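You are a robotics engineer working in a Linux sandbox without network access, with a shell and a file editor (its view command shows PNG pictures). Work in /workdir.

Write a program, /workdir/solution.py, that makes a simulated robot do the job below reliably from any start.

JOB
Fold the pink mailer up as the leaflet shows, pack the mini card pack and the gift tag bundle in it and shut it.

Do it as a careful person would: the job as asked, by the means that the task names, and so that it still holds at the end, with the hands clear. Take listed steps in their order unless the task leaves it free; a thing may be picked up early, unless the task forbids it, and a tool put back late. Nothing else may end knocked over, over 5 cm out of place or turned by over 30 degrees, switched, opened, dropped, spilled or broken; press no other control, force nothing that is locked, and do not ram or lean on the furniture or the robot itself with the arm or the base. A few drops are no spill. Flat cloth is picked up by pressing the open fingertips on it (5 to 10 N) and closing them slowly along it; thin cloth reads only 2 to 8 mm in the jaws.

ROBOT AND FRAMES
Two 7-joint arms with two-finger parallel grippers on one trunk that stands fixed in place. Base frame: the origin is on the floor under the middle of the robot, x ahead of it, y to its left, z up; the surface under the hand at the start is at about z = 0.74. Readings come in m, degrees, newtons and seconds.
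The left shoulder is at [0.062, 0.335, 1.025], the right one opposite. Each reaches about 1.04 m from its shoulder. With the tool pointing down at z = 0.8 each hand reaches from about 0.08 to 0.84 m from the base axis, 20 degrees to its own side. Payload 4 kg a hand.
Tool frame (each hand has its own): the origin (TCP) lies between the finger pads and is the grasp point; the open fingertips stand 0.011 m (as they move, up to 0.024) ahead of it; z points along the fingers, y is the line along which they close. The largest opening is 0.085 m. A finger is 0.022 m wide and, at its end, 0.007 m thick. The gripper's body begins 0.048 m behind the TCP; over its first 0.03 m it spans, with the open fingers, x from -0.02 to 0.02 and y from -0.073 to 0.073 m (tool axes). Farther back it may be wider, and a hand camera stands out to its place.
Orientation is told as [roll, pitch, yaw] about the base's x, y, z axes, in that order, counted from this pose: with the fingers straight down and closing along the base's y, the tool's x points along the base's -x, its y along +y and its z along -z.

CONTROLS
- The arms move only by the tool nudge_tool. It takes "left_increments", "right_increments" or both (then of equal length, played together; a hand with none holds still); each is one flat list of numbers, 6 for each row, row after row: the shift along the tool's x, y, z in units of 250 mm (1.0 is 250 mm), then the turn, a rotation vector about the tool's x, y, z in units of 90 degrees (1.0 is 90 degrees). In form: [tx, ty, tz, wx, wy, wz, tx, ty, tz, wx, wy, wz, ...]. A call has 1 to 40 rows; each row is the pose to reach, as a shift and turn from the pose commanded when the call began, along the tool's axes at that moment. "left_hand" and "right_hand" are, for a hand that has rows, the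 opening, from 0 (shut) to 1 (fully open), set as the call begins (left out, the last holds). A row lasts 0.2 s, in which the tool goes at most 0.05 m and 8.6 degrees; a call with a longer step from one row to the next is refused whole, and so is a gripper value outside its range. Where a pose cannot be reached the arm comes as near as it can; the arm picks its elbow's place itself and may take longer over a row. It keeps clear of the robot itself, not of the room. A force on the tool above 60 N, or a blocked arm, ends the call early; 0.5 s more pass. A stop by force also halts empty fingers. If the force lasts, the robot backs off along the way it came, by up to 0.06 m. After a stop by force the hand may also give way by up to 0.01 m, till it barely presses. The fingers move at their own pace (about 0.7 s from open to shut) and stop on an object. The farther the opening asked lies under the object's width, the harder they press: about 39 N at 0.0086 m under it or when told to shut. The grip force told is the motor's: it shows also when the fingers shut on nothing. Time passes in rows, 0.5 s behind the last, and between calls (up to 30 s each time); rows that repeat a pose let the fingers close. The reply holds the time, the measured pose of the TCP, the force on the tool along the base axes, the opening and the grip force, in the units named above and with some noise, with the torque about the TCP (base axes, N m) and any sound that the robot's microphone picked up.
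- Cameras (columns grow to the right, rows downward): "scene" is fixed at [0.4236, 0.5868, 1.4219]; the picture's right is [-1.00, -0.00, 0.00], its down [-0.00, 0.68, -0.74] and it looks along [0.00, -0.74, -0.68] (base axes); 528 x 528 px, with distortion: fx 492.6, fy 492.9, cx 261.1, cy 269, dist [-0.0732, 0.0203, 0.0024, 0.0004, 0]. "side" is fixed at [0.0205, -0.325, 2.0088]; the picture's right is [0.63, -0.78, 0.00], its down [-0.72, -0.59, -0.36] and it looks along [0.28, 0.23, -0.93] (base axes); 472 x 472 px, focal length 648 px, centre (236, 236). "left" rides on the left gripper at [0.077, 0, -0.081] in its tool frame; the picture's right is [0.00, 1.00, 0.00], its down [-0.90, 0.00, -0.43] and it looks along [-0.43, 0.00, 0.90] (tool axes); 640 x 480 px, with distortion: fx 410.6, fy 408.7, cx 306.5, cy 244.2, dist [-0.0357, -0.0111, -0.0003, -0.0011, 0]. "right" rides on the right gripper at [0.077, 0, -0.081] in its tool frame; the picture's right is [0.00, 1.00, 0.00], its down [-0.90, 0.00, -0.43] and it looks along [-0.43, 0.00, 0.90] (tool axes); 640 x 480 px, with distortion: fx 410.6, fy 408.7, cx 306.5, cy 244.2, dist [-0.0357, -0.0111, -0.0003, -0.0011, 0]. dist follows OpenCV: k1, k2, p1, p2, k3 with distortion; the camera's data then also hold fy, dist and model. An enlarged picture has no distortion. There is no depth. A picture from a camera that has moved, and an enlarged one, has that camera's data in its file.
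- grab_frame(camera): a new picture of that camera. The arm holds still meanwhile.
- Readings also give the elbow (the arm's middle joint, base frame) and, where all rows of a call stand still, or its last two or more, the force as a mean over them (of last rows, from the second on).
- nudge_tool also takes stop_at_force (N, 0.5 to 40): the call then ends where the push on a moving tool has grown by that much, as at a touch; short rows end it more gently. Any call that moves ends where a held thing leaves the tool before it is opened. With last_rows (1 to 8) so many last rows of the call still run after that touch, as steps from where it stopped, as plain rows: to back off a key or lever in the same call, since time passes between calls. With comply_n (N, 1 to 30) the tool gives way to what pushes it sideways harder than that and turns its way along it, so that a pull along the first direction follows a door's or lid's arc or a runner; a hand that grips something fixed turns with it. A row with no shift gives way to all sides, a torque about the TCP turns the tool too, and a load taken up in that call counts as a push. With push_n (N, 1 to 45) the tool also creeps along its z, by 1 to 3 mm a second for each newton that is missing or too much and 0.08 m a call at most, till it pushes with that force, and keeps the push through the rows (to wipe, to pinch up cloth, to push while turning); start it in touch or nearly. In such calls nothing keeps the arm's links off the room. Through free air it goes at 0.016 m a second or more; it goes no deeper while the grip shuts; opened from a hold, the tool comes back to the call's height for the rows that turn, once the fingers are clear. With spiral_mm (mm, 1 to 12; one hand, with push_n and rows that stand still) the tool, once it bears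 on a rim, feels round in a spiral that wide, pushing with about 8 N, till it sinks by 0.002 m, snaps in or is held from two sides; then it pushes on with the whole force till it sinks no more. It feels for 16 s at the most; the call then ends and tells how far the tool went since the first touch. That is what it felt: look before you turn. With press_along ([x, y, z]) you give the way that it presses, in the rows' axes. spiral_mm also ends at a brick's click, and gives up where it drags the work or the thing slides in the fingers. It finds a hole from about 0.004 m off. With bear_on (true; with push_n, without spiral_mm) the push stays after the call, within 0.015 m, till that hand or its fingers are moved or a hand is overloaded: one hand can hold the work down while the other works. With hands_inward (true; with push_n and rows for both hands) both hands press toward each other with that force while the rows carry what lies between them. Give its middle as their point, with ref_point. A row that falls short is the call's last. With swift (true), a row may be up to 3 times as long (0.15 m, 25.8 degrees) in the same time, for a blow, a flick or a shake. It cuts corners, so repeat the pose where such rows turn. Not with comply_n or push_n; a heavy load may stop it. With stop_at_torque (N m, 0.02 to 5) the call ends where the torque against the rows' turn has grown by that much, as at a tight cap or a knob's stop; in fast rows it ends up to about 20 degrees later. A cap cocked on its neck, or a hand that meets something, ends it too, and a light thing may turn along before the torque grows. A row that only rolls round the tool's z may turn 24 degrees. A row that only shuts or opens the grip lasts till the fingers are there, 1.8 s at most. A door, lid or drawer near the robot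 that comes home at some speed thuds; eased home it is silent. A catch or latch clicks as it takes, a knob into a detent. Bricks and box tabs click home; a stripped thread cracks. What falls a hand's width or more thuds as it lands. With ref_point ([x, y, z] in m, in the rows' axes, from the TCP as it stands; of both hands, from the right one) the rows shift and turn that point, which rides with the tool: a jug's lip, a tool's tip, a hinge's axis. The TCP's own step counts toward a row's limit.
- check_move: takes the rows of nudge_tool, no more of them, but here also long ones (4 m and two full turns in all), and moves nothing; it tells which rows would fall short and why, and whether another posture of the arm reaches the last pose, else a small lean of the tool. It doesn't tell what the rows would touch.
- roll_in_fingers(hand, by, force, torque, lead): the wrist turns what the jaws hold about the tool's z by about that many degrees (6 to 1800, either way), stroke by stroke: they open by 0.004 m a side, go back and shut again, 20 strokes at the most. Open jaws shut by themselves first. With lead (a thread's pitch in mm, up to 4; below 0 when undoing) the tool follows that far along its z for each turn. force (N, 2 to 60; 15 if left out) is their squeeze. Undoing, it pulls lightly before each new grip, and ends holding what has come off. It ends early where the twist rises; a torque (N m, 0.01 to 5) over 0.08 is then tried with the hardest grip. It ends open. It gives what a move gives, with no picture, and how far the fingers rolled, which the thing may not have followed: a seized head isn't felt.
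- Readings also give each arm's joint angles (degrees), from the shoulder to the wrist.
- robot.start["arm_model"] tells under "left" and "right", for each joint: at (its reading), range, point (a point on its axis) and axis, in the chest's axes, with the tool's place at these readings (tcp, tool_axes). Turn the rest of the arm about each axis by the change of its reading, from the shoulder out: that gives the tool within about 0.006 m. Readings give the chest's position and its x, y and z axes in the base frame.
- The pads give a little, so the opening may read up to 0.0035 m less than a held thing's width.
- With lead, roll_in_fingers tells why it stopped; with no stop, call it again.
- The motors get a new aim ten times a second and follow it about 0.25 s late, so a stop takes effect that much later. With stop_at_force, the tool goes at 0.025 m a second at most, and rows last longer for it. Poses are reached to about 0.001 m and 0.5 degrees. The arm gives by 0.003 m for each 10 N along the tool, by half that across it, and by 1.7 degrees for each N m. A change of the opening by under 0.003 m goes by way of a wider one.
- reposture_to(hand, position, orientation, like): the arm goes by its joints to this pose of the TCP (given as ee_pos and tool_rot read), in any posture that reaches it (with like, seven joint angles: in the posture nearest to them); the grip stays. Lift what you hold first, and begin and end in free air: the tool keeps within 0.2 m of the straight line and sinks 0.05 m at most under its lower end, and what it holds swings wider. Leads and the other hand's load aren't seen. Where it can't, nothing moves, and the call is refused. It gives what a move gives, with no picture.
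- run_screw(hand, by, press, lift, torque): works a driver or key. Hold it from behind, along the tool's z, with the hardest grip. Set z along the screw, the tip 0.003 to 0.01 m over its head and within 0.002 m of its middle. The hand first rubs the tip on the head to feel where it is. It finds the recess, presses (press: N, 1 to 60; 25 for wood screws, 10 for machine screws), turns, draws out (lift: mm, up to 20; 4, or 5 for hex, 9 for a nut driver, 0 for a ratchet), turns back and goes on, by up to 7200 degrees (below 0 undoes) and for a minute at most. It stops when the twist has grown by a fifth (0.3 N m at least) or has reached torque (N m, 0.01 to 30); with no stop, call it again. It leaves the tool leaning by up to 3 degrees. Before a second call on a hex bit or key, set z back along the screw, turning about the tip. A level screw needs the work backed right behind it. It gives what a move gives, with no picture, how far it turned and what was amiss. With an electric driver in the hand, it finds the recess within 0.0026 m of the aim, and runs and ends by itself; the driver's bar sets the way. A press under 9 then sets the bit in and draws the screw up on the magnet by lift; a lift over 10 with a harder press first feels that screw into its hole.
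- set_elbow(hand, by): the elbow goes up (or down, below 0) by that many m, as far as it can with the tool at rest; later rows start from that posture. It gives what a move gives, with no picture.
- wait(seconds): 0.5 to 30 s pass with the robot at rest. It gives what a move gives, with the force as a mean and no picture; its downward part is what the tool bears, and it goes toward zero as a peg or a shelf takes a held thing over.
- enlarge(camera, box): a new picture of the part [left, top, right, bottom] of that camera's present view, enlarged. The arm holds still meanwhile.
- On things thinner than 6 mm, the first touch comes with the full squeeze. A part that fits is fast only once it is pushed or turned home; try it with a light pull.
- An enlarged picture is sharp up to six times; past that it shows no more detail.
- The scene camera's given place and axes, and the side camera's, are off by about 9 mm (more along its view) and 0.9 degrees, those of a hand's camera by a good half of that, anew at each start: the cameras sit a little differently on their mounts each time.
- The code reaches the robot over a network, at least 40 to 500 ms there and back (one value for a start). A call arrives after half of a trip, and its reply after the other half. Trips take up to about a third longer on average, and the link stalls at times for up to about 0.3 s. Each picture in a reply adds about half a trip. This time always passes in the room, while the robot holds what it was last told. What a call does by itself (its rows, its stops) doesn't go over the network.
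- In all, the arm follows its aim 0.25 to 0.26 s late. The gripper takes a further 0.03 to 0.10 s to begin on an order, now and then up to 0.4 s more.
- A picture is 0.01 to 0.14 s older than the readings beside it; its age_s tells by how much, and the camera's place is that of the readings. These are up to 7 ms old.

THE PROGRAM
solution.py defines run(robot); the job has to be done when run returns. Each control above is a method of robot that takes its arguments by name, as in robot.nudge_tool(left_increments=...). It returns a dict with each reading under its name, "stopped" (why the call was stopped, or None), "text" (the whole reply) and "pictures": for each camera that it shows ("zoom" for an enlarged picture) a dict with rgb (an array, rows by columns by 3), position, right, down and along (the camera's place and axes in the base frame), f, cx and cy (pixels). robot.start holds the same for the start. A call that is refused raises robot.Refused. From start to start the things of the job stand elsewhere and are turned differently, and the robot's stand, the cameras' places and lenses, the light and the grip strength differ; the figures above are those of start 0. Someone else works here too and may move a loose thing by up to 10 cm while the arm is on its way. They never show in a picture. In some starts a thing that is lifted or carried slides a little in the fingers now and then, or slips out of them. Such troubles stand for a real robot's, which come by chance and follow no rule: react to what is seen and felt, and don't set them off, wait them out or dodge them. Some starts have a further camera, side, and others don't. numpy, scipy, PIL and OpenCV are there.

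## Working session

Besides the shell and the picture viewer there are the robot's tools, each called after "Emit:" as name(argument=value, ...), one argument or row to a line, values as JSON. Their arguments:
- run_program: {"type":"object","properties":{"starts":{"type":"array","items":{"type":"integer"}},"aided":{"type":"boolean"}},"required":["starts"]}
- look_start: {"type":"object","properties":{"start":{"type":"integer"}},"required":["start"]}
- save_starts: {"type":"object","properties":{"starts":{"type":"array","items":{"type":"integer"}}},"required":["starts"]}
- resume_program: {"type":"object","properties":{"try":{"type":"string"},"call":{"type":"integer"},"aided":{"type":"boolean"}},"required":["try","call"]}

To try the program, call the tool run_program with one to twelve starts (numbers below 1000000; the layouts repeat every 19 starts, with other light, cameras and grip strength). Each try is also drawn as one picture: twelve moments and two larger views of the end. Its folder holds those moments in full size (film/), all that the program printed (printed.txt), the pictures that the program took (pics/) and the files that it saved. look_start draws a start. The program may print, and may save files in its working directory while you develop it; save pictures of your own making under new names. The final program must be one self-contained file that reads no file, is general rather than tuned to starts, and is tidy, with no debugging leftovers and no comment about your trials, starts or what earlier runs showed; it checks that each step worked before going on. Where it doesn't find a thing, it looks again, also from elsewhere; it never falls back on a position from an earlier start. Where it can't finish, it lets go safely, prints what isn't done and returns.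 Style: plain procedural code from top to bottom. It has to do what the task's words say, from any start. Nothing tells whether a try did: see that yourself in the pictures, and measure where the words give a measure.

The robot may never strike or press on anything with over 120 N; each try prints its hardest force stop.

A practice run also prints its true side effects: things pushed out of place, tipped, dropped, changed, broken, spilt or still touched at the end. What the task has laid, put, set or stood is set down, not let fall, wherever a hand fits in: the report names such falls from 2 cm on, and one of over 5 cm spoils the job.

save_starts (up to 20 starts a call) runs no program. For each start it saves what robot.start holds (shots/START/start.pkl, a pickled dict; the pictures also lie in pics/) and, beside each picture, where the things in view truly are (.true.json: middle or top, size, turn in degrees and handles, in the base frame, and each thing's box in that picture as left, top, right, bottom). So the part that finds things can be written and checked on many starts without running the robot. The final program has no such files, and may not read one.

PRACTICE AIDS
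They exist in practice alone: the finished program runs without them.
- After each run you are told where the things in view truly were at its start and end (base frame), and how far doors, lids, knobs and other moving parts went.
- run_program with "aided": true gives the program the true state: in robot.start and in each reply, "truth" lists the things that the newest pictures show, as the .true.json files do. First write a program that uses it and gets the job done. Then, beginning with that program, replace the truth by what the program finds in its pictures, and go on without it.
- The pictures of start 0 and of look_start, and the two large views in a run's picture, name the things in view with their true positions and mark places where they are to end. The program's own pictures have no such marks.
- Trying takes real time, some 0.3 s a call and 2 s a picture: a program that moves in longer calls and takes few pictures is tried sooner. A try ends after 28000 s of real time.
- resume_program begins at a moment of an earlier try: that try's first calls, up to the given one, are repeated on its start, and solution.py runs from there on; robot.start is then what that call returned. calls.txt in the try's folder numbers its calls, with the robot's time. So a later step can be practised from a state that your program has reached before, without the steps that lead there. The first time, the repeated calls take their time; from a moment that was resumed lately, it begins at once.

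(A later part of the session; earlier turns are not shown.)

Emit:
run_program(
  starts=[337,322,323,324,325,326,327,328,331,332,348,349],
)

```text
start 337: the program ran to its end; ended at 639 s after 363 calls; force stops 0; side effects: none; picture: runs/097_start337/film.png
truly, at the start (base frame, m): pink mailer middle [0.376, 0.062, 0.741], turned -47.0 degrees; mini card pack middle [0.318, 0.267, 0.749], turned -64.0 degrees; pink mailer inside top [0.379, 0.064, 0.743], turned -47.0 degrees; gift tag bundle middle [0.291, -0.229, 0.749], turned -22.0 degrees; pink mailer left lid wing middle [0.429, 0.247, 0.741], turned to 0.0 degrees (shut 90.0, open 0.0); pink mailer tuck flap middle [0.553, 0.229, 0.741], turned to -0.0 degrees (shut 90.0, open 0.0); pink mailer lid middle [0.496, 0.175, 0.741], turned to -0.0 degrees (shut 90.0, open 0.0); pink mailer left back ear middle [0.361, 0.197, 0.741], turned to 0.0 degrees (shut 90.0, open 0.0); pink mailer right wall top middle [0.48, -0.048, 0.741], turned to 0.0 degrees (shut 90.0, open 0.0); pink mailer right inner wall middle [0.502, -0.071, 0.741], turned to 0.0 degrees (shut 90.0, open 0.0); pink mailer right front ear middle [0.391, -0.074, 0.741], turned to -0.0 degrees (shut 90.0, open 0.0); pink mailer right outer wall middle [0.457, -0.024, 0.741], turned to -0.0 degrees (shut 90.0, open 0.0); pink mailer back wall middle [0.437, 0.119, 0.741], turned to -0.0 degrees (shut 90.0, open 0.0); pink mailer right back ear middle [0.51, 0.039, 0.741], turned to 0.0 degrees (shut 90.0, open 0.0); pink mailer right lid wing middle [0.564, 0.104, 0.741], turned to 0.0 degrees (shut 90.0, open 0.0); pink mailer front wall middle [0.316, 0.004, 0.741], turned to 0.0 degrees (shut 90.0, open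 0.0)
truly, at the end (base frame, m): pink mailer middle [0.465, -0.001, 0.741], turned -88.0 degrees; mini card pack middle [0.465, 0.035, 0.752], turned -177.0 degrees; pink mailer inside top [0.469, -0.001, 0.743], turned -88.0 degrees; gift tag bundle middle [0.47, -0.038, 0.752], turned -178.0 degrees; pink mailer left wall top middle [0.461, 0.084, 0.8], turned to 91.3 degrees (shut 90.0, open 0.0); pink mailer right wall top middle [0.468, -0.086, 0.8], turned to 93.1 degrees (shut 90.0, open 0.0); pink mailer right front ear middle [0.436, -0.087, 0.771], turned to 89.5 degrees (shut 90.0, open 0.0); pink mailer left outer wall middle [0.461, 0.088, 0.771], turned to 89.5 degrees (shut 90.0, open 0.0); pink mailer right outer wall middle [0.468, -0.089, 0.771], turned to 89.5 degrees (shut 90.0, open 0.0); pink mailer left front ear middle [0.43, 0.083, 0.771], turned to 89.4 degrees (shut 90.0, open 0.0); pink mailer left lid wing middle [0.462, 0.076, 0.777], turned to 91.5 degrees (shut 90.0, open 0.0); pink mailer right lid wing middle [0.468, -0.077, 0.777], turned to 91.5 degrees (shut 90.0, open 0.0); pink mailer left inner wall middle [0.462, 0.081, 0.771], turned to 88.0 degrees (shut 90.0, open 0.0); pink mailer right inner wall middle [0.468, -0.082, 0.771], turned to 86.2 degrees (shut 90.0, open 0.0); pink mailer left back ear middle [0.491, 0.085, 0.769], turned to 89.5 degrees (shut 90.0, open 0.0); pink mailer right back ear middle [0.497, -0.085, 0.769], turned to 89.5 degrees (shut 90.0, open 0.0)
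truly, parts that move: pink mailer left lid wing turns from 90 (shut) to 0 (open) degrees: 0 at the start, -0.1 to 160.6 on the way, 91.5 at the end; pink mailer tuck flap turns from 90 (shut) to 0 (open) degrees: -0 at the start, -0 to 108.8 on the way, 88.3 at the end; pink mailer lid turns from 90 (shut) to 0 (open) degrees: -0 at the start, -6 to 91.3 on the way, 91.2 at the end; pink mailer left back ear turns from 90 (shut) to 0 (open) degrees: 0 at the start, -33.7 to 169.7 on the way, 89.5 at the end; pink mailer right wall top turns from 90 (shut) to 0 (open) degrees: 0 at the start, -0.2 to 97.1 on the way, 93.1 at the end; pink mailer right inner wall turns from 90 (shut) to 0 (open) degrees: 0 at the start, 0 to 109.8 on the way, 86.2 at the end; pink mailer right front ear turns from 90 (shut) to 0 (open) degrees: -0 at the start, -46.9 to 170 on the way, 89.5 at the end; pink mailer right outer wall turns from 90 (shut) to 0 (open) degrees: -0 at the start, -0 to 90.4 on the way, 89.5 at the end
The mailer is folded, packed and shut.

start 322: the program ran to its end; ended at 597 s after 332 calls; force stops 0; side effects: none; picture: runs/097_start322/film.png
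truly, at the start (base frame, m): pink mailer middle [0.383, 0.065, 0.741], turned -111.0 degrees; mini card pack middle [0.425, 0.482, 0.749], turned -18.0 degrees; pink mailer inside top [0.387, 0.064, 0.743], turned -111.0 degrees; gift tag bundle middle [0.531, -0.263, 0.749], turned -99.0 degrees; pink mailer right lid wing middle [0.504, -0.086, 0.741], turned to 0.0 degrees (shut 90.0, open 0.0); pink mailer right back ear middle [0.422, -0.065, 0.741], turned to 0.0 degrees (shut 90.0, open 0.0); pink mailer lid middle [0.538, 0.007, 0.741], turned to -0.0 degrees (shut 90.0, open 0.0); pink mailer tuck flap middle [0.611, -0.021, 0.741], turned to -0.0 degrees (shut 90.0, open 0.0); pink mailer left inner wall middle [0.449, 0.237, 0.741], turned to 0.0 degrees (shut 90.0, open 0.0); pink mailer back wall middle [0.462, 0.036, 0.741], turned to -0.0 degrees (shut 90.0, open 0.0); pink mailer left wall top middle [0.437, 0.206, 0.741], turned to 0.0 degrees (shut 90.0, open 0.0); pink mailer right outer wall middle [0.342, -0.045, 0.741], turned to -0.0 degrees (shut 90.0, open 0.0); pink mailer right wall top middle [0.33, -0.076, 0.741], turned to 0.0 degrees (shut 90.0, open 0.0); pink mailer right inner wall middle [0.318, -0.106, 0.741], turned to 0.0 degrees (shut 90.0, open 0.0); pink mailer left lid wing middle [0.574, 0.099, 0.741], turned to 0.0 degrees (shut 90.0, open 0.0); pink mailer left outer wall middle [0.425, 0.176, 0.741], turned to -0.0 degrees (shut 90.0, open 0.0)
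truly, at the end (base frame, m): pink mailer middle [0.47, -0.007, 0.741], turned -90.0 degrees; pink mailer inside top [0.474, -0.007, 0.743], turned -90.0 degrees; gift tag bundle middle [0.474, -0.047, 0.752], turned 0.0 degrees; pink mailer right wall top middle [0.47, -0.092, 0.8], turned to 93.6 degrees (shut 90.0, open 0.0); pink mailer left wall top middle [0.47, 0.079, 0.8], turned to 92.4 degrees (shut 90.0, open 0.0); pink mailer right front ear middle [0.438, -0.092, 0.771], turned to 89.5 degrees (shut 90.0, open 0.0); pink mailer right outer wall middle [0.47, -0.095, 0.771], turned to 89.6 degrees (shut 90.0, open 0.0); pink mailer right lid wing middle [0.47, -0.084, 0.777], turned to 87.9 degrees (shut 90.0, open 0.0); pink mailer right inner wall middle [0.47, -0.089, 0.771], turned to 86.7 degrees (shut 90.0, open 0.0); pink mailer left front ear middle [0.439, 0.079, 0.771], turned to 89.4 degrees (shut 90.0, open 0.0); pink mailer left outer wall middle [0.47, 0.082, 0.771], turned to 89.5 degrees (shut 90.0, open 0.0); pink mailer left lid wing middle [0.471, 0.069, 0.777], turned to 93.2 degrees (shut 90.0, open 0.0); pink mailer right back ear middle [0.499, -0.092, 0.769], turned to 89.5 degrees (shut 90.0, open 0.0); pink mailer left inner wall middle [0.47, 0.075, 0.771], turned to 86.9 degrees (shut 90.0, open 0.0); pink mailer left back ear middle [0.5, 0.078, 0.769], turned to 89.5 degrees (shut 90.0, open 0.0); pink mailer lid middle [0.47, -0.007, 0.798], turned to 91.2 degrees (shut 90.0, open 0.0)
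truly, parts that move: pink mailer right lid wing turns from 90 (shut) to 0 (open) degrees: 0 at the start, 0 to 153.4 on the way, 87.9 at the end; pink mailer right back ear turns from 90 (shut) to 0 (open) degrees: 0 at the start, -37.6 to 172 on the way, 89.5 at the end; pink mailer lid turns from 90 (shut) to 0 (open) degrees: -0 at the start, -6.7 to 91.3 on the way, 91.2 at the end; pink mailer tuck flap turns from 90 (shut) to 0 (open) degrees: -0 at the start, -0 to 106.7 on the way, 88.3 at the end; pink mailer left inner wall turns from 90 (shut) to 0 (open) degrees: 0 at the start, 0 to 109.6 on the way, 86.9 at the end; pink mailer back wall turns from 90 (shut) to 0 (open) degrees: -0 at the start, -0.2 to 150.8 on the way, 91.3 at the end; pink mailer left wall top turns from 90 (shut) to 0 (open) degrees: 0 at the start, -0.8 to 94.1 on the way, 92.4 at the end; pink mailer right outer wall turns from 90 (shut) to 0 (open) degrees: -0 at the start, -0 to 90.4 on the way, 89.6 at the end
The mailer is folded, packed and shut.

start 323: the program ran to its end; ended at 710 s after 346 calls; force stops 0; side effects: none; picture: runs/097_start323/film.png
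truly, at the start (base frame, m): pink mailer middle [0.383, -0.1, 0.741], turned -101.0 degrees; mini card pack middle [0.458, 0.218, 0.749], turned 52.0 degrees; pink mailer inside top [0.387, -0.101, 0.743], turned -101.0 degrees; gift tag bundle middle [0.439, -0.39, 0.749], turned 19.0 degrees; pink mailer right lid wing middle [0.527, -0.229, 0.741], turned to 0.0 degrees (shut 90.0, open 0.0); pink mailer right back ear middle [0.443, -0.222, 0.741], turned to 0.0 degrees (shut 90.0, open 0.0); pink mailer right inner wall middle [0.348, -0.28, 0.741], turned to 0.0 degrees (shut 90.0, open 0.0); pink mailer right wall top middle [0.354, -0.248, 0.741], turned to 0.0 degrees (shut 90.0, open 0.0); pink mailer right outer wall middle [0.361, -0.216, 0.741], turned to -0.0 degrees (shut 90.0, open 0.0); pink mailer left inner wall middle [0.419, 0.08, 0.741], turned to 0.0 degrees (shut 90.0, open 0.0); pink mailer left wall top middle [0.412, 0.048, 0.741], turned to 0.0 degrees (shut 90.0, open 0.0); pink mailer left outer wall middle [0.406, 0.016, 0.741], turned to -0.0 degrees (shut 90.0, open 0.0); pink mailer left back ear middle [0.485, -0.009, 0.741], turned to 0.0 degrees (shut 90.0, open 0.0); pink mailer left front ear middle [0.324, 0.023, 0.741], turned to -0.0 degrees (shut 90.0, open 0.0); pink mailer lid middle [0.546, -0.132, 0.741], turned to -0.0 degrees (shut 90.0, open 0.0); pink mailer left lid wing middle [0.565, -0.035, 0.741], turned to 0.0 degrees (shut 90.0, open 0.0)
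truly, at the end (base frame, m): pink mailer middle [0.47, -0.003, 0.741], turned -87.0 degrees; mini card pack middle [0.468, 0.031, 0.752], turned 4.0 degrees; pink mailer inside top [0.474, -0.003, 0.743], turned -87.0 degrees; gift tag bundle middle [0.472, -0.041, 0.752], turned -177.0 degrees; pink mailer right wall top middle [0.474, -0.088, 0.8], turned to 93.8 degrees (shut 90.0, open 0.0); pink mailer left wall top middle [0.465, 0.082, 0.8], turned to 92.7 degrees (shut 90.0, open 0.0); pink mailer right front ear middle [0.442, -0.09, 0.771], turned to 89.4 degrees (shut 90.0, open 0.0); pink mailer right outer wall middle [0.474, -0.092, 0.771], turned to 89.5 degrees (shut 90.0, open 0.0); pink mailer right lid wing middle [0.474, -0.079, 0.777], turned to 94.0 degrees (shut 90.0, open 0.0); pink mailer left outer wall middle [0.465, 0.085, 0.771], turned to 89.5 degrees (shut 90.0, open 0.0); pink mailer left front ear middle [0.434, 0.08, 0.771], turned to 89.4 degrees (shut 90.0, open 0.0); pink mailer left lid wing middle [0.467, 0.073, 0.777], turned to 91.0 degrees (shut 90.0, open 0.0); pink mailer right inner wall middle [0.473, -0.085, 0.771], turned to 85.5 degrees (shut 90.0, open 0.0); pink mailer left inner wall middle [0.466, 0.078, 0.771], turned to 86.6 degrees (shut 90.0, open 0.0); pink mailer right back ear middle [0.503, -0.087, 0.769], turned to 89.5 degrees (shut 90.0, open 0.0); pink mailer left back ear middle [0.495, 0.083, 0.769], turned to 89.5 degrees (shut 90.0, open 0.0)
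truly, parts that move: pink mailer right lid wing turns from 90 (shut) to 0 (open) degrees: 0 at the start, 0 to 163.7 on the way, 94 at the end; pink mailer right back ear turns from 90 (shut) to 0 (open) degrees: 0 at the start, -34.9 to 172 on the way, 89.5 at the end; pink mailer right inner wall turns from 90 (shut) to 0 (open) degrees: 0 at the start, 0 to 110.2 on the way, 85.5 at the end; pink mailer right wall top turns from 90 (shut) to 0 (open) degrees: 0 at the start, -0.2 to 94.2 on the way, 93.8 at the end; pink mailer right outer wall turns from 90 (shut) to 0 (open) degrees: -0 at the start, -0 to 90.4 on the way, 89.5 at the end; pink mailer left inner wall turns from 90 (shut) to 0 (open) degrees: 0 at the start, 0 to 110 on the way, 86.6 at the end; pink mailer left wall top turns from 90 (shut) to 0 (open) degrees: 0 at the start, -0.8 to 94.4 on the way, 92.7 at the end; pink mailer left outer wall turns from 90 (shut) to 0 (open) degrees: -0 at the start, -0.1 to 90.5 on the way, 89.5 at the end
The mailer is folded, packed and shut.

start 324: the program ran to its end; ended at 791 s after 378 calls; force stops 0; side effects: none; picture: runs/097_start324/film.png
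truly, at the start (base frame, m): pink mailer middle [0.524, 0.319, 0.741], turned -173.0 degrees; mini card pack middle [0.457, 0.49, 0.749], turned 171.0 degrees; pink mailer inside top [0.524, 0.315, 0.743], turned -173.0 degrees; gift tag bundle middle [0.38, -0.281, 0.749], turned 75.0 degrees; pink mailer front wall middle [0.514, 0.402, 0.741], turned to 0.0 degrees (shut 90.0, open 0.0); pink mailer left front ear middle [0.622, 0.414, 0.741], turned to -0.0 degrees (shut 90.0, open 0.0); pink mailer right lid wing middle [0.446, 0.142, 0.741], turned to 0.0 degrees (shut 90.0, open 0.0); pink mailer right front ear middle [0.406, 0.387, 0.741], turned to -0.0 degrees (shut 90.0, open 0.0); pink mailer tuck flap middle [0.554, 0.077, 0.741], turned to -0.0 degrees (shut 90.0, open 0.0); pink mailer right back ear middle [0.426, 0.224, 0.741], turned to 0.0 degrees (shut 90.0, open 0.0); pink mailer left outer wall middle [0.641, 0.334, 0.741], turned to -0.0 degrees (shut 90.0, open 0.0); pink mailer lid middle [0.544, 0.155, 0.741], turned to -0.0 degrees (shut 90.0, open 0.0); pink mailer left wall top middle [0.674, 0.338, 0.741], turned to 0.0 degrees (shut 90.0, open 0.0); pink mailer left inner wall middle [0.706, 0.342, 0.741], turned to 0.0 degrees (shut 90.0, open 0.0); pink mailer right outer wall middle [0.407, 0.305, 0.741], turned to -0.0 degrees (shut 90.0, open 0.0); pink mailer back wall middle [0.534, 0.236, 0.741], turned to -0.0 degrees (shut 90.0, open 0.0)
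truly, at the end (base frame, m): pink mailer middle [0.469, -0.003, 0.741], turned -89.0 degrees; mini card pack middle [0.467, 0.03, 0.752], turned 2.0 degrees; gift tag bundle middle [0.469, -0.043, 0.752], turned -179.0 degrees; pink mailer right wall top middle [0.47, -0.089, 0.8], turned to 92.8 degrees (shut 90.0, open 0.0); pink mailer left wall top middle [0.468, 0.082, 0.8], turned to 92.8 degrees (shut 90.0, open 0.0); pink mailer right front ear middle [0.438, -0.089, 0.771], turned to 89.4 degrees (shut 90.0, open 0.0); pink mailer right outer wall middle [0.47, -0.092, 0.771], turned to 89.5 degrees (shut 90.0, open 0.0); pink mailer right lid wing middle [0.47, -0.08, 0.777], turned to 91.8 degrees (shut 90.0, open 0.0); pink mailer left front ear middle [0.436, 0.081, 0.771], turned to 89.4 degrees (shut 90.0, open 0.0); pink mailer left outer wall middle [0.468, 0.085, 0.771], turned to 89.5 degrees (shut 90.0, open 0.0); pink mailer right inner wall middle [0.47, -0.085, 0.771], turned to 86.5 degrees (shut 90.0, open 0.0); pink mailer left lid wing middle [0.468, 0.073, 0.777], turned to 91.9 degrees (shut 90.0, open 0.0); pink mailer left inner wall middle [0.468, 0.078, 0.771], turned to 86.5 degrees (shut 90.0, open 0.0); pink mailer right back ear middle [0.499, -0.088, 0.769], turned to 89.5 degrees (shut 90.0, open 0.0); pink mailer left back ear middle [0.497, 0.082, 0.769], turned to 89.5 degrees (shut 90.0, open 0.0); pink mailer lid middle [0.469, -0.003, 0.798], turned to 91.2 degrees (shut 90.0, open 0.0)
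truly, parts that move: pink mailer front wall turns from 90 (shut) to 0 (open) degrees: 0 at the start, 0 to 152.9 on the way, 86.9 at the end; pink mailer left front ear turns from 90 (shut) to 0 (open) degrees: -0 at the start, -51.8 to 172 on the way, 89.4 at the end; pink mailer right lid wing turns from 90 (shut) to 0 (open) degrees: 0 at the start, 0 to 159.8 on the way, 91.8 at the end; pink mailer right front ear turns from 90 (shut) to 0 (open) degrees: -0 at the start, -51.8 to 172 on the way, 89.4 at the end; pink mailer tuck flap turns from 90 (shut) to 0 (open) degrees: -0 at the start, -0 to 105.3 on the way, 88.3 at the end; pink mailer right back ear turns from 90 (shut) to 0 (open) degrees: 0 at the start, -38.7 to 172 on the way, 89.5 at the end; pink mailer left outer wall turns from 90 (shut) to 0 (open) degrees: -0 at the start, -0.1 to 90.4 on the way, 89.5 at the end; pink mailer lid turns from 90 (shut) to 0 (open) degrees: -0 at the start, -6.1 to 91.3 on the way, 91.2 at the end
The mailer is folded, packed and shut.

start 325: the program ran to its end; ended at 587 s after 332 calls; force stops 0; side effects: none; picture: runs/097_start325/film.png
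truly, at the start (base frame, m): pink mailer middle [0.487, 0.086, 0.741], turned -74.0 degrees; mini card pack middle [0.655, 0.43, 0.749], turned 143.0 degrees; pink mailer inside top [0.491, 0.088, 0.743], turned -74.0 degrees; gift tag bundle middle [0.491, -0.33, 0.749], turned -11.0 degrees; pink mailer left inner wall middle [0.436, 0.262, 0.741], turned to 0.0 degrees (shut 90.0, open 0.0); pink mailer left wall top middle [0.445, 0.231, 0.741], turned to 0.0 degrees (shut 90.0, open 0.0); pink mailer left outer wall middle [0.454, 0.2, 0.741], turned to -0.0 degrees (shut 90.0, open 0.0); pink mailer left back ear middle [0.535, 0.214, 0.741], turned to 0.0 degrees (shut 90.0, open 0.0); pink mailer left front ear middle [0.378, 0.168, 0.741], turned to -0.0 degrees (shut 90.0, open 0.0); pink mailer left lid wing middle [0.619, 0.228, 0.741], turned to 0.0 degrees (shut 90.0, open 0.0); pink mailer right front ear middle [0.439, -0.041, 0.741], turned to -0.0 degrees (shut 90.0, open 0.0); pink mailer right inner wall middle [0.539, -0.089, 0.741], turned to 0.0 degrees (shut 90.0, open 0.0); pink mailer right wall top middle [0.53, -0.058, 0.741], turned to 0.0 degrees (shut 90.0, open 0.0); pink mailer back wall middle [0.568, 0.11, 0.741], turned to -0.0 degrees (shut 90.0, open 0.0); pink mailer right outer wall middle [0.52, -0.027, 0.741], turned to -0.0 degrees (shut 90.0, open 0.0); pink mailer front wall middle [0.407, 0.063, 0.741], turned to 0.0 degrees (shut 90.0, open 0.0)
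truly, at the end (base frame, m): pink mailer middle [0.459, 0.008, 0.741], turned -86.0 degrees; mini card pack middle [0.458, 0.043, 0.752], turned 4.0 degrees; pink mailer inside top [0.463, 0.009, 0.743], turned -86.0 degrees; gift tag bundle middle [0.464, -0.029, 0.752], turned -176.0 degrees; pink mailer left wall top middle [0.453, 0.093, 0.8], turned to 90.6 degrees (shut 90.0, open 0.0); pink mailer right wall top middle [0.465, -0.077, 0.8], turned to 93.0 degrees (shut 90.0, open 0.0); pink mailer left outer wall middle [0.453, 0.097, 0.771], turned to 89.5 degrees (shut 90.0, open 0.0); pink mailer left lid wing middle [0.455, 0.084, 0.777], turned to 92.2 degrees (shut 90.0, open 0.0); pink mailer left front ear middle [0.421, 0.091, 0.771], turned to 89.4 degrees (shut 90.0, open 0.0); pink mailer left inner wall middle [0.454, 0.089, 0.771], turned to 88.7 degrees (shut 90.0, open 0.0); pink mailer left back ear middle [0.483, 0.095, 0.769], turned to 89.5 degrees (shut 90.0, open 0.0); pink mailer right front ear middle [0.433, -0.079, 0.771], turned to 89.4 degrees (shut 90.0, open 0.0); pink mailer right outer wall middle [0.465, -0.08, 0.771], turned to 89.5 degrees (shut 90.0, open 0.0); pink mailer right lid wing middle [0.465, -0.068, 0.777], turned to 92.0 degrees (shut 90.0, open 0.0); pink mailer right inner wall middle [0.464, -0.073, 0.771], turned to 86.3 degrees (shut 90.0, open 0.0); pink mailer right back ear middle [0.494, -0.075, 0.769], turned to 89.5 degrees (shut 90.0, open 0.0)
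truly, parts that move: pink mailer left inner wall turns from 90 (shut) to 0 (open) degrees: 0 at the start, 0 to 111.3 on the way, 88.7 at the end; pink mailer left wall top turns from 90 (shut) to 0 (open) degrees: 0 at the start, -0.8 to 97.8 on the way, 90.6 at the end; pink mailer left outer wall turns from 90 (shut) to 0 (open) degrees: -0 at the start, -0.1 to 90.5 on the way, 89.5 at the end; pink mailer left back ear turns from 90 (shut) to 0 (open) degrees: 0 at the start, -38.3 to 172 on the way, 89.5 at the end; pink mailer left front ear turns from 90 (shut) to 0 (open) degrees: -0 at the start, -51.1 to 172 on the way, 89.4 at the end; pink mailer left lid wing turns from 90 (shut) to 0 (open) degrees: 0 at the start, 0 to 162.2 on the way, 92.2 at the end; pink mailer right front ear turns from 90 (shut) to 0 (open) degrees: -0 at the start, -51.1 to 172 on the way, 89.4 at the end; pink mailer right inner wall turns from 90 (shut) to 0 (open) degrees: 0 at the start, 0 to 109.1 on the way, 86.3 at the end
The mailer is folded, packed and shut.

start 326: the program ran to its end; ended at 654 s after 379 calls; force stops 0; side effects: none; picture: runs/097_start326/film.png
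truly, at the start (base frame, m): pink mailer middle [0.478, -0.097, 0.741], turned -58.0 degrees; mini card pack middle [0.358, 0.314, 0.749], turned -133.0 degrees; pink mailer inside top [0.482, -0.095, 0.743], turned -58.0 degrees; gift tag bundle middle [0.46, -0.333, 0.749], turned -111.0 degrees; pink mailer right front ear middle [0.467, -0.233, 0.741], turned to -0.0 degrees (shut 90.0, open 0.0); pink mailer right inner wall middle [0.576, -0.251, 0.741], turned to 0.0 degrees (shut 90.0, open 0.0); pink mailer left back ear middle [0.489, 0.039, 0.741], turned to 0.0 degrees (shut 90.0, open 0.0); pink mailer right wall top middle [0.559, -0.224, 0.741], turned to 0.0 degrees (shut 90.0, open 0.0); pink mailer left inner wall middle [0.38, 0.058, 0.741], turned to 0.0 degrees (shut 90.0, open 0.0); pink mailer left wall top middle [0.397, 0.03, 0.741], turned to 0.0 degrees (shut 90.0, open 0.0); pink mailer right outer wall middle [0.542, -0.196, 0.741], turned to -0.0 degrees (shut 90.0, open 0.0); pink mailer left outer wall middle [0.415, 0.003, 0.741], turned to -0.0 degrees (shut 90.0, open 0.0); pink mailer left lid wing middle [0.565, 0.075, 0.741], turned to 0.0 degrees (shut 90.0, open 0.0); pink mailer front wall middle [0.408, -0.142, 0.741], turned to 0.0 degrees (shut 90.0, open 0.0); pink mailer left front ear middle [0.351, -0.049, 0.741], turned to -0.0 degrees (shut 90.0, open 0.0); pink mailer back wall middle [0.549, -0.052, 0.741], turned to -0.0 degrees (shut 90.0, open 0.0)
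truly, at the end (base frame, m): pink mailer middle [0.476, 0.0, 0.741], turned -88.0 degrees; mini card pack middle [0.479, 0.036, 0.752], turned -179.0 degrees; pink mailer inside top [0.48, 0.0, 0.743], turned -88.0 degrees; gift tag bundle middle [0.483, -0.039, 0.752], turned 2.0 degrees; pink mailer left wall top middle [0.474, 0.085, 0.801], turned to 85.3 degrees (shut 90.0, open 0.0); pink mailer right wall top middle [0.479, -0.085, 0.8], turned to 92.8 degrees (shut 90.0, open 0.0); pink mailer right front ear middle [0.447, -0.086, 0.771], turned to 89.5 degrees (shut 90.0, open 0.0); pink mailer left front ear middle [0.442, 0.084, 0.771], turned to 89.4 degrees (shut 90.0, open 0.0); pink mailer left outer wall middle [0.474, 0.088, 0.771], turned to 89.5 degrees (shut 90.0, open 0.0); pink mailer left lid wing middle [0.475, 0.077, 0.777], turned to 91.0 degrees (shut 90.0, open 0.0); pink mailer right outer wall middle [0.479, -0.089, 0.771], turned to 89.5 degrees (shut 90.0, open 0.0); pink mailer left inner wall middle [0.474, 0.081, 0.772], turned to 93.9 degrees (shut 90.0, open 0.0); pink mailer right lid wing middle [0.479, -0.076, 0.777], turned to 92.6 degrees (shut 90.0, open 0.0); pink mailer right inner wall middle [0.479, -0.081, 0.771], turned to 86.5 degrees (shut 90.0, open 0.0); pink mailer left back ear middle [0.504, 0.086, 0.769], turned to 89.5 degrees (shut 90.0, open 0.0); pink mailer right back ear middle [0.509, -0.084, 0.769], turned to 89.5 degrees (shut 90.0, open 0.0)
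truly, parts that move: pink mailer right front ear turns from 90 (shut) to 0 (open) degrees: -0 at the start, -53.8 to 172 on the way, 89.5 at the end; pink mailer right inner wall turns from 90 (shut) to 0 (open) degrees: 0 at the start, 0 to 110.2 on the way, 86.5 at the end; pink mailer left back ear turns from 90 (shut) to 0 (open) degrees: 0 at the start, -35.8 to 169.6 on the way, 89.5 at the end; pink mailer right wall top turns from 90 (shut) to 0 (open) degrees: 0 at the start, -0.2 to 94.4 on the way, 92.8 at the end; pink mailer left inner wall turns from 90 (shut) to 0 (open) degrees: 0 at the start, 0 to 111.4 on the way, 93.9 at the end; pink mailer left wall top turns from 90 (shut) to 0 (open) degrees: 0 at the start, -0.8 to 94.2 on the way, 85.3 at the end; pink mailer right outer wall turns from 90 (shut) to 0 (open) degrees: -0 at the start, -0 to 90.4 on the way, 89.5 at the end; pink mailer left outer wall turns from 90 (shut) to 0 (open) degrees: -0 at the start, -0.1 to 90.4 on the way, 89.5 at the end
The mailer is folded, packed and shut.

start 327: the program ran to its end; ended at 587 s after 332 calls; force stops 0; side effects: none; picture: runs/097_start327/film.png
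truly, at the start (base frame, m): pink mailer middle [0.426, -0.069, 0.741], turned -92.0 degrees; mini card pack middle [0.5, 0.256, 0.749], turned -29.0 degrees; pink mailer inside top [0.43, -0.069, 0.743], turned -92.0 degrees; gift tag bundle middle [0.458, -0.375, 0.749], turned 75.0 degrees; pink mailer left back ear middle [0.511, 0.037, 0.741], turned to 0.0 degrees (shut 90.0, open 0.0); pink mailer left inner wall middle [0.431, 0.114, 0.741], turned to 0.0 degrees (shut 90.0, open 0.0); pink mailer left wall top middle [0.43, 0.082, 0.741], turned to 0.0 degrees (shut 90.0, open 0.0); pink mailer left lid wing middle [0.595, 0.025, 0.741], turned to 0.0 degrees (shut 90.0, open 0.0); pink mailer left outer wall middle [0.429, 0.049, 0.741], turned to -0.0 degrees (shut 90.0, open 0.0); pink mailer right inner wall middle [0.42, -0.252, 0.741], turned to 0.0 degrees (shut 90.0, open 0.0); pink mailer right wall top middle [0.421, -0.22, 0.741], turned to 0.0 degrees (shut 90.0, open 0.0); pink mailer back wall middle [0.509, -0.071, 0.741], turned to -0.0 degrees (shut 90.0, open 0.0); pink mailer right back ear middle [0.504, -0.18, 0.741], turned to 0.0 degrees (shut 90.0, open 0.0); pink mailer left front ear middle [0.347, 0.042, 0.741], turned to -0.0 degrees (shut 90.0, open 0.0); pink mailer lid middle [0.591, -0.074, 0.741], turned to -0.0 degrees (shut 90.0, open 0.0); pink mailer right outer wall middle [0.422, -0.187, 0.741], turned to -0.0 degrees (shut 90.0, open 0.0)
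truly, at the end (base frame, m): pink mailer middle [0.471, -0.002, 0.741], turned -89.0 degrees; mini card pack middle [0.469, 0.033, 0.752], turned -180.0 degrees; pink mailer inside top [0.475, -0.002, 0.743], turned -89.0 degrees; gift tag bundle middle [0.474, -0.04, 0.752], turned -179.0 degrees; pink mailer right wall top middle [0.472, -0.088, 0.8], turned to 92.8 degrees (shut 90.0, open 0.0); pink mailer left wall top middle [0.47, 0.083, 0.801], turned to 90.2 degrees (shut 90.0, open 0.0); pink mailer right front ear middle [0.441, -0.088, 0.771], turned to 89.5 degrees (shut 90.0, open 0.0); pink mailer right outer wall middle [0.472, -0.091, 0.771], turned to 89.5 degrees (shut 90.0, open 0.0); pink mailer right lid wing middle [0.473, -0.079, 0.777], turned to 91.6 degrees (shut 90.0, open 0.0); pink mailer left front ear middle [0.438, 0.082, 0.771], turned to 89.4 degrees (shut 90.0, open 0.0); pink mailer left outer wall middle [0.47, 0.086, 0.771], turned to 89.5 degrees (shut 90.0, open 0.0); pink mailer right inner wall middle [0.472, -0.084, 0.771], turned to 86.5 degrees (shut 90.0, open 0.0); pink mailer left lid wing middle [0.471, 0.074, 0.777], turned to 91.6 degrees (shut 90.0, open 0.0); pink mailer left inner wall middle [0.47, 0.079, 0.772], turned to 89.1 degrees (shut 90.0, open 0.0); pink mailer right back ear middle [0.502, -0.087, 0.769], turned to 89.5 degrees (shut 90.0, open 0.0); pink mailer left back ear middle [0.5, 0.083, 0.769], turned to 89.5 degrees (shut 90.0, open 0.0)
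truly, parts that move: pink mailer left back ear turns from 90 (shut) to 0 (open) degrees: 0 at the start, -32.9 to 171.2 on the way, 89.5 at the end; pink mailer left inner wall turns from 90 (shut) to 0 (open) degrees: 0 at the start, 0 to 109.9 on the way, 89.1 at the end; pink mailer left wall top turns from 90 (shut) to 0 (open) degrees: 0 at the start, -0.9 to 93.2 on the way, 90.2 at the end; pink mailer left lid wing turns from 90 (shut) to 0 (open) degrees: 0 at the start, 0 to 161.2 on the way, 91.6 at the end; pink mailer left outer wall turns from 90 (shut) to 0 (open) degrees: -0 at the start, -0.1 to 90.5 on the way, 89.5 at the end; pink mailer right inner wall turns from 90 (shut) to 0 (open) degrees: 0 at the start, 0 to 109.3 on the way, 86.5 at the end; pink mailer right wall top turns from 90 (shut) to 0 (open) degrees: 0 at the start, -0.1 to 94 on the way, 92.8 at the end; pink mailer back wall turns from 90 (shut) to 0 (open) degrees: -0 at the start, -0.1 to 149.6 on the way, 91.3 at the end
The mailer is folded, packed and shut.

start 328: the program ran to its end; ended at 626 s after 325 calls; force stops 0; side effects: none; picture: runs/097_start328/film.png
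truly, at the start (base frame, m): pink mailer middle [0.475, -0.041, 0.741], turned -86.0 degrees; mini card pack middle [0.557, 0.264, 0.749], turned -24.0 degrees; pink mailer inside top [0.479, -0.041, 0.743], turned -86.0 degrees; gift tag bundle middle [0.515, -0.371, 0.749], turned 172.0 degrees; pink mailer left inner wall middle [0.462, 0.141, 0.741], turned to 0.0 degrees (shut 90.0, open 0.0); pink mailer left wall top middle [0.464, 0.109, 0.741], turned to 0.0 degrees (shut 90.0, open 0.0); pink mailer right inner wall middle [0.489, -0.224, 0.741], turned to 0.0 degrees (shut 90.0, open 0.0); pink mailer left outer wall middle [0.466, 0.076, 0.741], turned to -0.0 degrees (shut 90.0, open 0.0); pink mailer right wall top middle [0.487, -0.192, 0.741], turned to 0.0 degrees (shut 90.0, open 0.0); pink mailer left front ear middle [0.385, 0.061, 0.741], turned to -0.0 degrees (shut 90.0, open 0.0); pink mailer right outer wall middle [0.484, -0.159, 0.741], turned to -0.0 degrees (shut 90.0, open 0.0); pink mailer left back ear middle [0.549, 0.073, 0.741], turned to 0.0 degrees (shut 90.0, open 0.0); pink mailer right front ear middle [0.402, -0.156, 0.741], turned to -0.0 degrees (shut 90.0, open 0.0); pink mailer right back ear middle [0.565, -0.144, 0.741], turned to 0.0 degrees (shut 90.0, open 0.0); pink mailer front wall middle [0.392, -0.048, 0.741], turned to 0.0 degrees (shut 90.0, open 0.0); pink mailer back wall middle [0.559, -0.035, 0.741], turned to -0.0 degrees (shut 90.0, open 0.0)
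truly, at the end (base frame, m): pink mailer middle [0.47, -0.005, 0.741], turned -89.0 degrees; mini card pack middle [0.468, 0.031, 0.752], turned -179.0 degrees; pink mailer inside top [0.474, -0.005, 0.743], turned -89.0 degrees; gift tag bundle middle [0.472, -0.044, 0.752], turned 1.0 degrees; pink mailer right wall top middle [0.471, -0.09, 0.8], turned to 93.0 degrees (shut 90.0, open 0.0); pink mailer left wall top middle [0.468, 0.08, 0.8], turned to 92.6 degrees (shut 90.0, open 0.0); pink mailer right front ear middle [0.439, -0.091, 0.771], turned to 89.4 degrees (shut 90.0, open 0.0); pink mailer right outer wall middle [0.471, -0.094, 0.771], turned to 89.5 degrees (shut 90.0, open 0.0); pink mailer right lid wing middle [0.472, -0.081, 0.777], turned to 93.4 degrees (shut 90.0, open 0.0); pink mailer right inner wall middle [0.471, -0.086, 0.771], turned to 86.3 degrees (shut 90.0, open 0.0); pink mailer left front ear middle [0.437, 0.08, 0.771], turned to 89.4 degrees (shut 90.0, open 0.0); pink mailer left outer wall middle [0.468, 0.083, 0.771], turned to 89.5 degrees (shut 90.0, open 0.0); pink mailer left lid wing middle [0.469, 0.071, 0.777], turned to 93.2 degrees (shut 90.0, open 0.0); pink mailer left inner wall middle [0.468, 0.076, 0.771], turned to 86.7 degrees (shut 90.0, open 0.0); pink mailer right back ear middle [0.501, -0.09, 0.769], turned to 89.5 degrees (shut 90.0, open 0.0); pink mailer left back ear middle [0.498, 0.08, 0.769], turned to 89.5 degrees (shut 90.0, open 0.0)
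truly, parts that move: pink mailer left inner wall turns from 90 (shut) to 0 (open) degrees: 0 at the start, 0 to 108.7 on the way, 86.7 at the end; pink mailer left wall top turns from 90 (shut) to 0 (open) degrees: 0 at the start, -0.8 to 97.8 on the way, 92.6 at the end; pink mailer right inner wall turns from 90 (shut) to 0 (open) degrees: 0 at the start, 0 to 109.4 on the way, 86.3 at the end; pink mailer left outer wall turns from 90 (shut) to 0 (open) degrees: -0 at the start, -0.1 to 90.4 on the way, 89.5 at the end; pink mailer right wall top turns from 90 (shut) to 0 (open) degrees: 0 at the start, -0.1 to 97.7 on the way, 93 at the end; pink mailer left front ear turns from 90 (shut) to 0 (open) degrees: -0 at the start, -51.3 to 171.2 on the way, 89.4 at the end; pink mailer right outer wall turns from 90 (shut) to 0 (open) degrees: -0 at the start, -0 to 90.4 on the way, 89.5 at the end; pink mailer left back ear turns from 90 (shut) to 0 (open) degrees: 0 at the start, -37 to 172 on the way, 89.5 at the end
The mailer is folded, packed and shut.

start 331: the program ran to its end; ended at 692 s after 372 calls; force stops 0; side effects: none; picture: runs/097_start331/film.png
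truly, at the start (base frame, m): pink mailer middle [0.487, 0.004, 0.741], turned 133.0 degrees; mini card pack middle [0.381, 0.27, 0.749], turned 111.0 degrees; pink mailer inside top [0.484, 0.001, 0.743], turned 133.0 degrees; gift tag bundle middle [0.418, -0.365, 0.749], turned -138.0 degrees; pink mailer right front ear middle [0.474, 0.14, 0.741], turned to -0.0 degrees (shut 90.0, open 0.0); pink mailer front wall middle [0.548, 0.06, 0.741], turned to 0.0 degrees (shut 90.0, open 0.0); pink mailer right outer wall middle [0.407, 0.091, 0.741], turned to -0.0 degrees (shut 90.0, open 0.0); pink mailer right wall top middle [0.385, 0.115, 0.741], turned to 0.0 degrees (shut 90.0, open 0.0); pink mailer right inner wall middle [0.363, 0.139, 0.741], turned to 0.0 degrees (shut 90.0, open 0.0); pink mailer left lid wing middle [0.432, -0.181, 0.741], turned to 0.0 degrees (shut 90.0, open 0.0); pink mailer left back ear middle [0.5, -0.131, 0.741], turned to 0.0 degrees (shut 90.0, open 0.0); pink mailer right back ear middle [0.353, 0.028, 0.741], turned to 0.0 degrees (shut 90.0, open 0.0); pink mailer left front ear middle [0.621, -0.02, 0.741], turned to -0.0 degrees (shut 90.0, open 0.0); pink mailer left inner wall middle [0.611, -0.131, 0.741], turned to 0.0 degrees (shut 90.0, open 0.0); pink mailer left wall top middle [0.589, -0.107, 0.741], turned to 0.0 degrees (shut 90.0, open 0.0); pink mailer left outer wall middle [0.567, -0.083, 0.741], turned to -0.0 degrees (shut 90.0, open 0.0)
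truly, at the end (base frame, m): pink mailer middle [0.476, -0.004, 0.741], turned -89.0 degrees; mini card pack middle [0.476, 0.031, 0.752], turned 0.0 degrees; pink mailer inside top [0.48, -0.004, 0.743], turned -89.0 degrees; gift tag bundle middle [0.483, -0.045, 0.752], turned -1.0 degrees; pink mailer right wall top middle [0.477, -0.09, 0.8], turned to 92.6 degrees (shut 90.0, open 0.0); pink mailer left wall top middle [0.474, 0.081, 0.8], turned to 92.4 degrees (shut 90.0, open 0.0); pink mailer right front ear middle [0.445, -0.09, 0.771], turned to 89.4 degrees (shut 90.0, open 0.0); pink mailer right outer wall middle [0.477, -0.093, 0.771], turned to 89.5 degrees (shut 90.0, open 0.0); pink mailer right lid wing middle [0.477, -0.082, 0.777], turned to 89.8 degrees (shut 90.0, open 0.0); pink mailer left front ear middle [0.443, 0.08, 0.771], turned to 89.4 degrees (shut 90.0, open 0.0); pink mailer left outer wall middle [0.474, 0.084, 0.771], turned to 89.5 degrees (shut 90.0, open 0.0); pink mailer right inner wall middle [0.477, -0.086, 0.771], turned to 86.7 degrees (shut 90.0, open 0.0); pink mailer left lid wing middle [0.475, 0.072, 0.777], turned to 91.9 degrees (shut 90.0, open 0.0); pink mailer left inner wall middle [0.474, 0.077, 0.771], turned to 86.9 degrees (shut 90.0, open 0.0); pink mailer right back ear middle [0.506, -0.089, 0.769], turned to 89.5 degrees (shut 90.0, open 0.0); pink mailer left back ear middle [0.504, 0.081, 0.769], turned to 89.5 degrees (shut 90.0, open 0.0)
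truly, parts that move: pink mailer right front ear turns from 90 (shut) to 0 (open) degrees: -0 at the start, -53.3 to 171.1 on the way, 89.4 at the end; pink mailer front wall turns from 90 (shut) to 0 (open) degrees: 0 at the start, -0.1 to 153.3 on the way, 86.8 at the end; pink mailer right outer wall turns from 90 (shut) to 0 (open) degrees: -0 at the start, -0 to 90.4 on the way, 89.5 at the end; pink mailer right wall top turns from 90 (shut) to 0 (open) degrees: 0 at the start, -0.2 to 93.8 on the way, 92.6 at the end; pink mailer right inner wall turns from 90 (shut) to 0 (open) degrees: 0 at the start, 0 to 109.9 on the way, 86.7 at the end; pink mailer left lid wing turns from 90 (shut) to 0 (open) degrees: 0 at the start, 0 to 161.1 on the way, 91.9 at the end; pink mailer left back ear turns from 90 (shut) to 0 (open) degrees: 0 at the start, -36.4 to 172 on the way, 89.5 at the end; pink mailer right back ear turns from 90 (shut) to 0 (open) degrees: 0 at the start, -36.4 to 172 on the way, 89.5 at the end
The mailer is folded, packed and shut.

start 332: the program ran to its end; ended at 588 s after 342 calls; force stops 0; side effects: none; picture: runs/097_start332/film.png
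truly, at the start (base frame, m): pink mailer middle [0.461, 0.029, 0.741], turned 13.0 degrees; mini card pack middle [0.355, 0.383, 0.749], turned 106.0 degrees; pink mailer inside top [0.46, 0.033, 0.743], turned 13.0 degrees; gift tag bundle middle [0.387, -0.393, 0.749], turned 55.0 degrees; pink mailer front wall middle [0.479, -0.052, 0.741], turned to 0.0 degrees (shut 90.0, open 0.0); pink mailer right lid wing middle [0.521, 0.213, 0.741], turned to 0.0 degrees (shut 90.0, open 0.0); pink mailer tuck flap middle [0.408, 0.267, 0.741], turned to -0.0 degrees (shut 90.0, open 0.0); pink mailer lid middle [0.425, 0.191, 0.741], turned to -0.0 degrees (shut 90.0, open 0.0); pink mailer left front ear middle [0.372, -0.074, 0.741], turned to -0.0 degrees (shut 90.0, open 0.0); pink mailer right front ear middle [0.584, -0.027, 0.741], turned to -0.0 degrees (shut 90.0, open 0.0); pink mailer right back ear middle [0.549, 0.133, 0.741], turned to 0.0 degrees (shut 90.0, open 0.0); pink mailer back wall middle [0.442, 0.111, 0.741], turned to -0.0 degrees (shut 90.0, open 0.0); pink mailer left lid wing middle [0.328, 0.17, 0.741], turned to 0.0 degrees (shut 90.0, open 0.0); pink mailer left outer wall middle [0.345, 0.004, 0.741], turned to -0.0 degrees (shut 90.0, open 0.0); pink mailer left back ear middle [0.337, 0.086, 0.741], turned to 0.0 degrees (shut 90.0, open 0.0); pink mailer right outer wall middle [0.576, 0.055, 0.741], turned to -0.0 degrees (shut 90.0, open 0.0)
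truly, at the end (base frame, m): pink mailer middle [0.472, -0.004, 0.741], turned -90.0 degrees; mini card pack middle [0.471, 0.033, 0.752], turned 0.0 degrees; pink mailer inside top [0.476, -0.004, 0.743], turned -90.0 degrees; gift tag bundle middle [0.469, -0.042, 0.752], turned 180.0 degrees; pink mailer right wall top middle [0.471, -0.089, 0.8], turned to 94.0 degrees (shut 90.0, open 0.0); pink mailer left wall top middle [0.472, 0.081, 0.8], turned to 92.2 degrees (shut 90.0, open 0.0); pink mailer right front ear middle [0.44, -0.089, 0.771], turned to 89.4 degrees (shut 90.0, open 0.0); pink mailer right outer wall middle [0.471, -0.093, 0.771], turned to 89.5 degrees (shut 90.0, open 0.0); pink mailer right lid wing middle [0.472, -0.079, 0.777], turned to 95.0 degrees (shut 90.0, open 0.0); pink mailer left front ear middle [0.44, 0.081, 0.771], turned to 89.4 degrees (shut 90.0, open 0.0); pink mailer right inner wall middle [0.471, -0.086, 0.771], turned to 85.3 degrees (shut 90.0, open 0.0); pink mailer left outer wall middle [0.472, 0.084, 0.771], turned to 89.5 degrees (shut 90.0, open 0.0); pink mailer left lid wing middle [0.472, 0.072, 0.777], turned to 91.7 degrees (shut 90.0, open 0.0); pink mailer left inner wall middle [0.472, 0.077, 0.771], turned to 87.1 degrees (shut 90.0, open 0.0); pink mailer right back ear middle [0.501, -0.089, 0.769], turned to 89.5 degrees (shut 90.0, open 0.0); pink mailer left back ear middle [0.501, 0.081, 0.769], turned to 89.5 degrees (shut 90.0, open 0.0)
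truly, parts that move: pink mailer front wall turns from 90 (shut) to 0 (open) degrees: 0 at the start, 0 to 153.1 on the way, 87 at the end; pink mailer right lid wing turns from 90 (shut) to 0 (open) degrees: 0 at the start, 0 to 164.9 on the way, 95 at the end; pink mailer tuck flap turns from 90 (shut) to 0 (open) degrees: -0 at the start, -0 to 105.8 on the way, 88.3 at the end; pink mailer lid turns from 90 (shut) to 0 (open) degrees: -0 at the start, -6.1 to 91.3 on the way, 91.2 at the end; pink mailer left front ear turns from 90 (shut) to 0 (open) degrees: -0 at the start, -52.7 to 172 on the way, 89.4 at the end; pink mailer right front ear turns from 90 (shut) to 0 (open) degrees: -0 at the start, -52.7 to 172 on the way, 89.4 at the end; pink mailer right back ear turns from 90 (shut) to 0 (open) degrees: 0 at the start, -34.3 to 172 on the way, 89.5 at the end; pink mailer back wall turns from 90 (shut) to 0 (open) degrees: -0 at the start, -0.1 to 149.9 on the way, 91.3 at the end
The mailer is folded, packed and shut.

start 348: the program ran to its end; ended at 698 s after 366 calls; force stops 0; side effects: none; picture: runs/097_start348/film.png
truly, at the start (base frame, m): pink mailer middle [0.567, 0.046, 0.741], turned 148.0 degrees; mini card pack middle [0.531, 0.316, 0.749], turned -36.0 degrees; pink mailer inside top [0.565, 0.042, 0.743], turned 148.0 degrees; gift tag bundle middle [0.65, -0.243, 0.749], turned -145.0 degrees; pink mailer left lid wing middle [0.561, -0.147, 0.741], turned to 0.0 degrees (shut 90.0, open 0.0); pink mailer tuck flap middle [0.437, -0.16, 0.741], turned to -0.0 degrees (shut 90.0, open 0.0); pink mailer lid middle [0.478, -0.094, 0.741], turned to -0.0 degrees (shut 90.0, open 0.0); pink mailer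 right front ear middle [0.519, 0.173, 0.741], turned to -0.0 degrees (shut 90.0, open 0.0); pink mailer left back ear middle [0.615, -0.082, 0.741], turned to 0.0 degrees (shut 90.0, open 0.0); pink mailer back wall middle [0.522, -0.025, 0.741], turned to -0.0 degrees (shut 90.0, open 0.0); pink mailer right lid wing middle [0.395, -0.042, 0.741], turned to 0.0 degrees (shut 90.0, open 0.0); pink mailer right inner wall middle [0.412, 0.144, 0.741], turned to 0.0 degrees (shut 90.0, open 0.0); pink mailer right wall top middle [0.44, 0.127, 0.741], turned to 0.0 degrees (shut 90.0, open 0.0); pink mailer front wall middle [0.612, 0.116, 0.741], turned to 0.0 degrees (shut 90.0, open 0.0); pink mailer right outer wall middle [0.467, 0.109, 0.741], turned to -0.0 degrees (shut 90.0, open 0.0); pink mailer left outer wall middle [0.667, -0.017, 0.741], turned to -0.0 degrees (shut 90.0, open 0.0)
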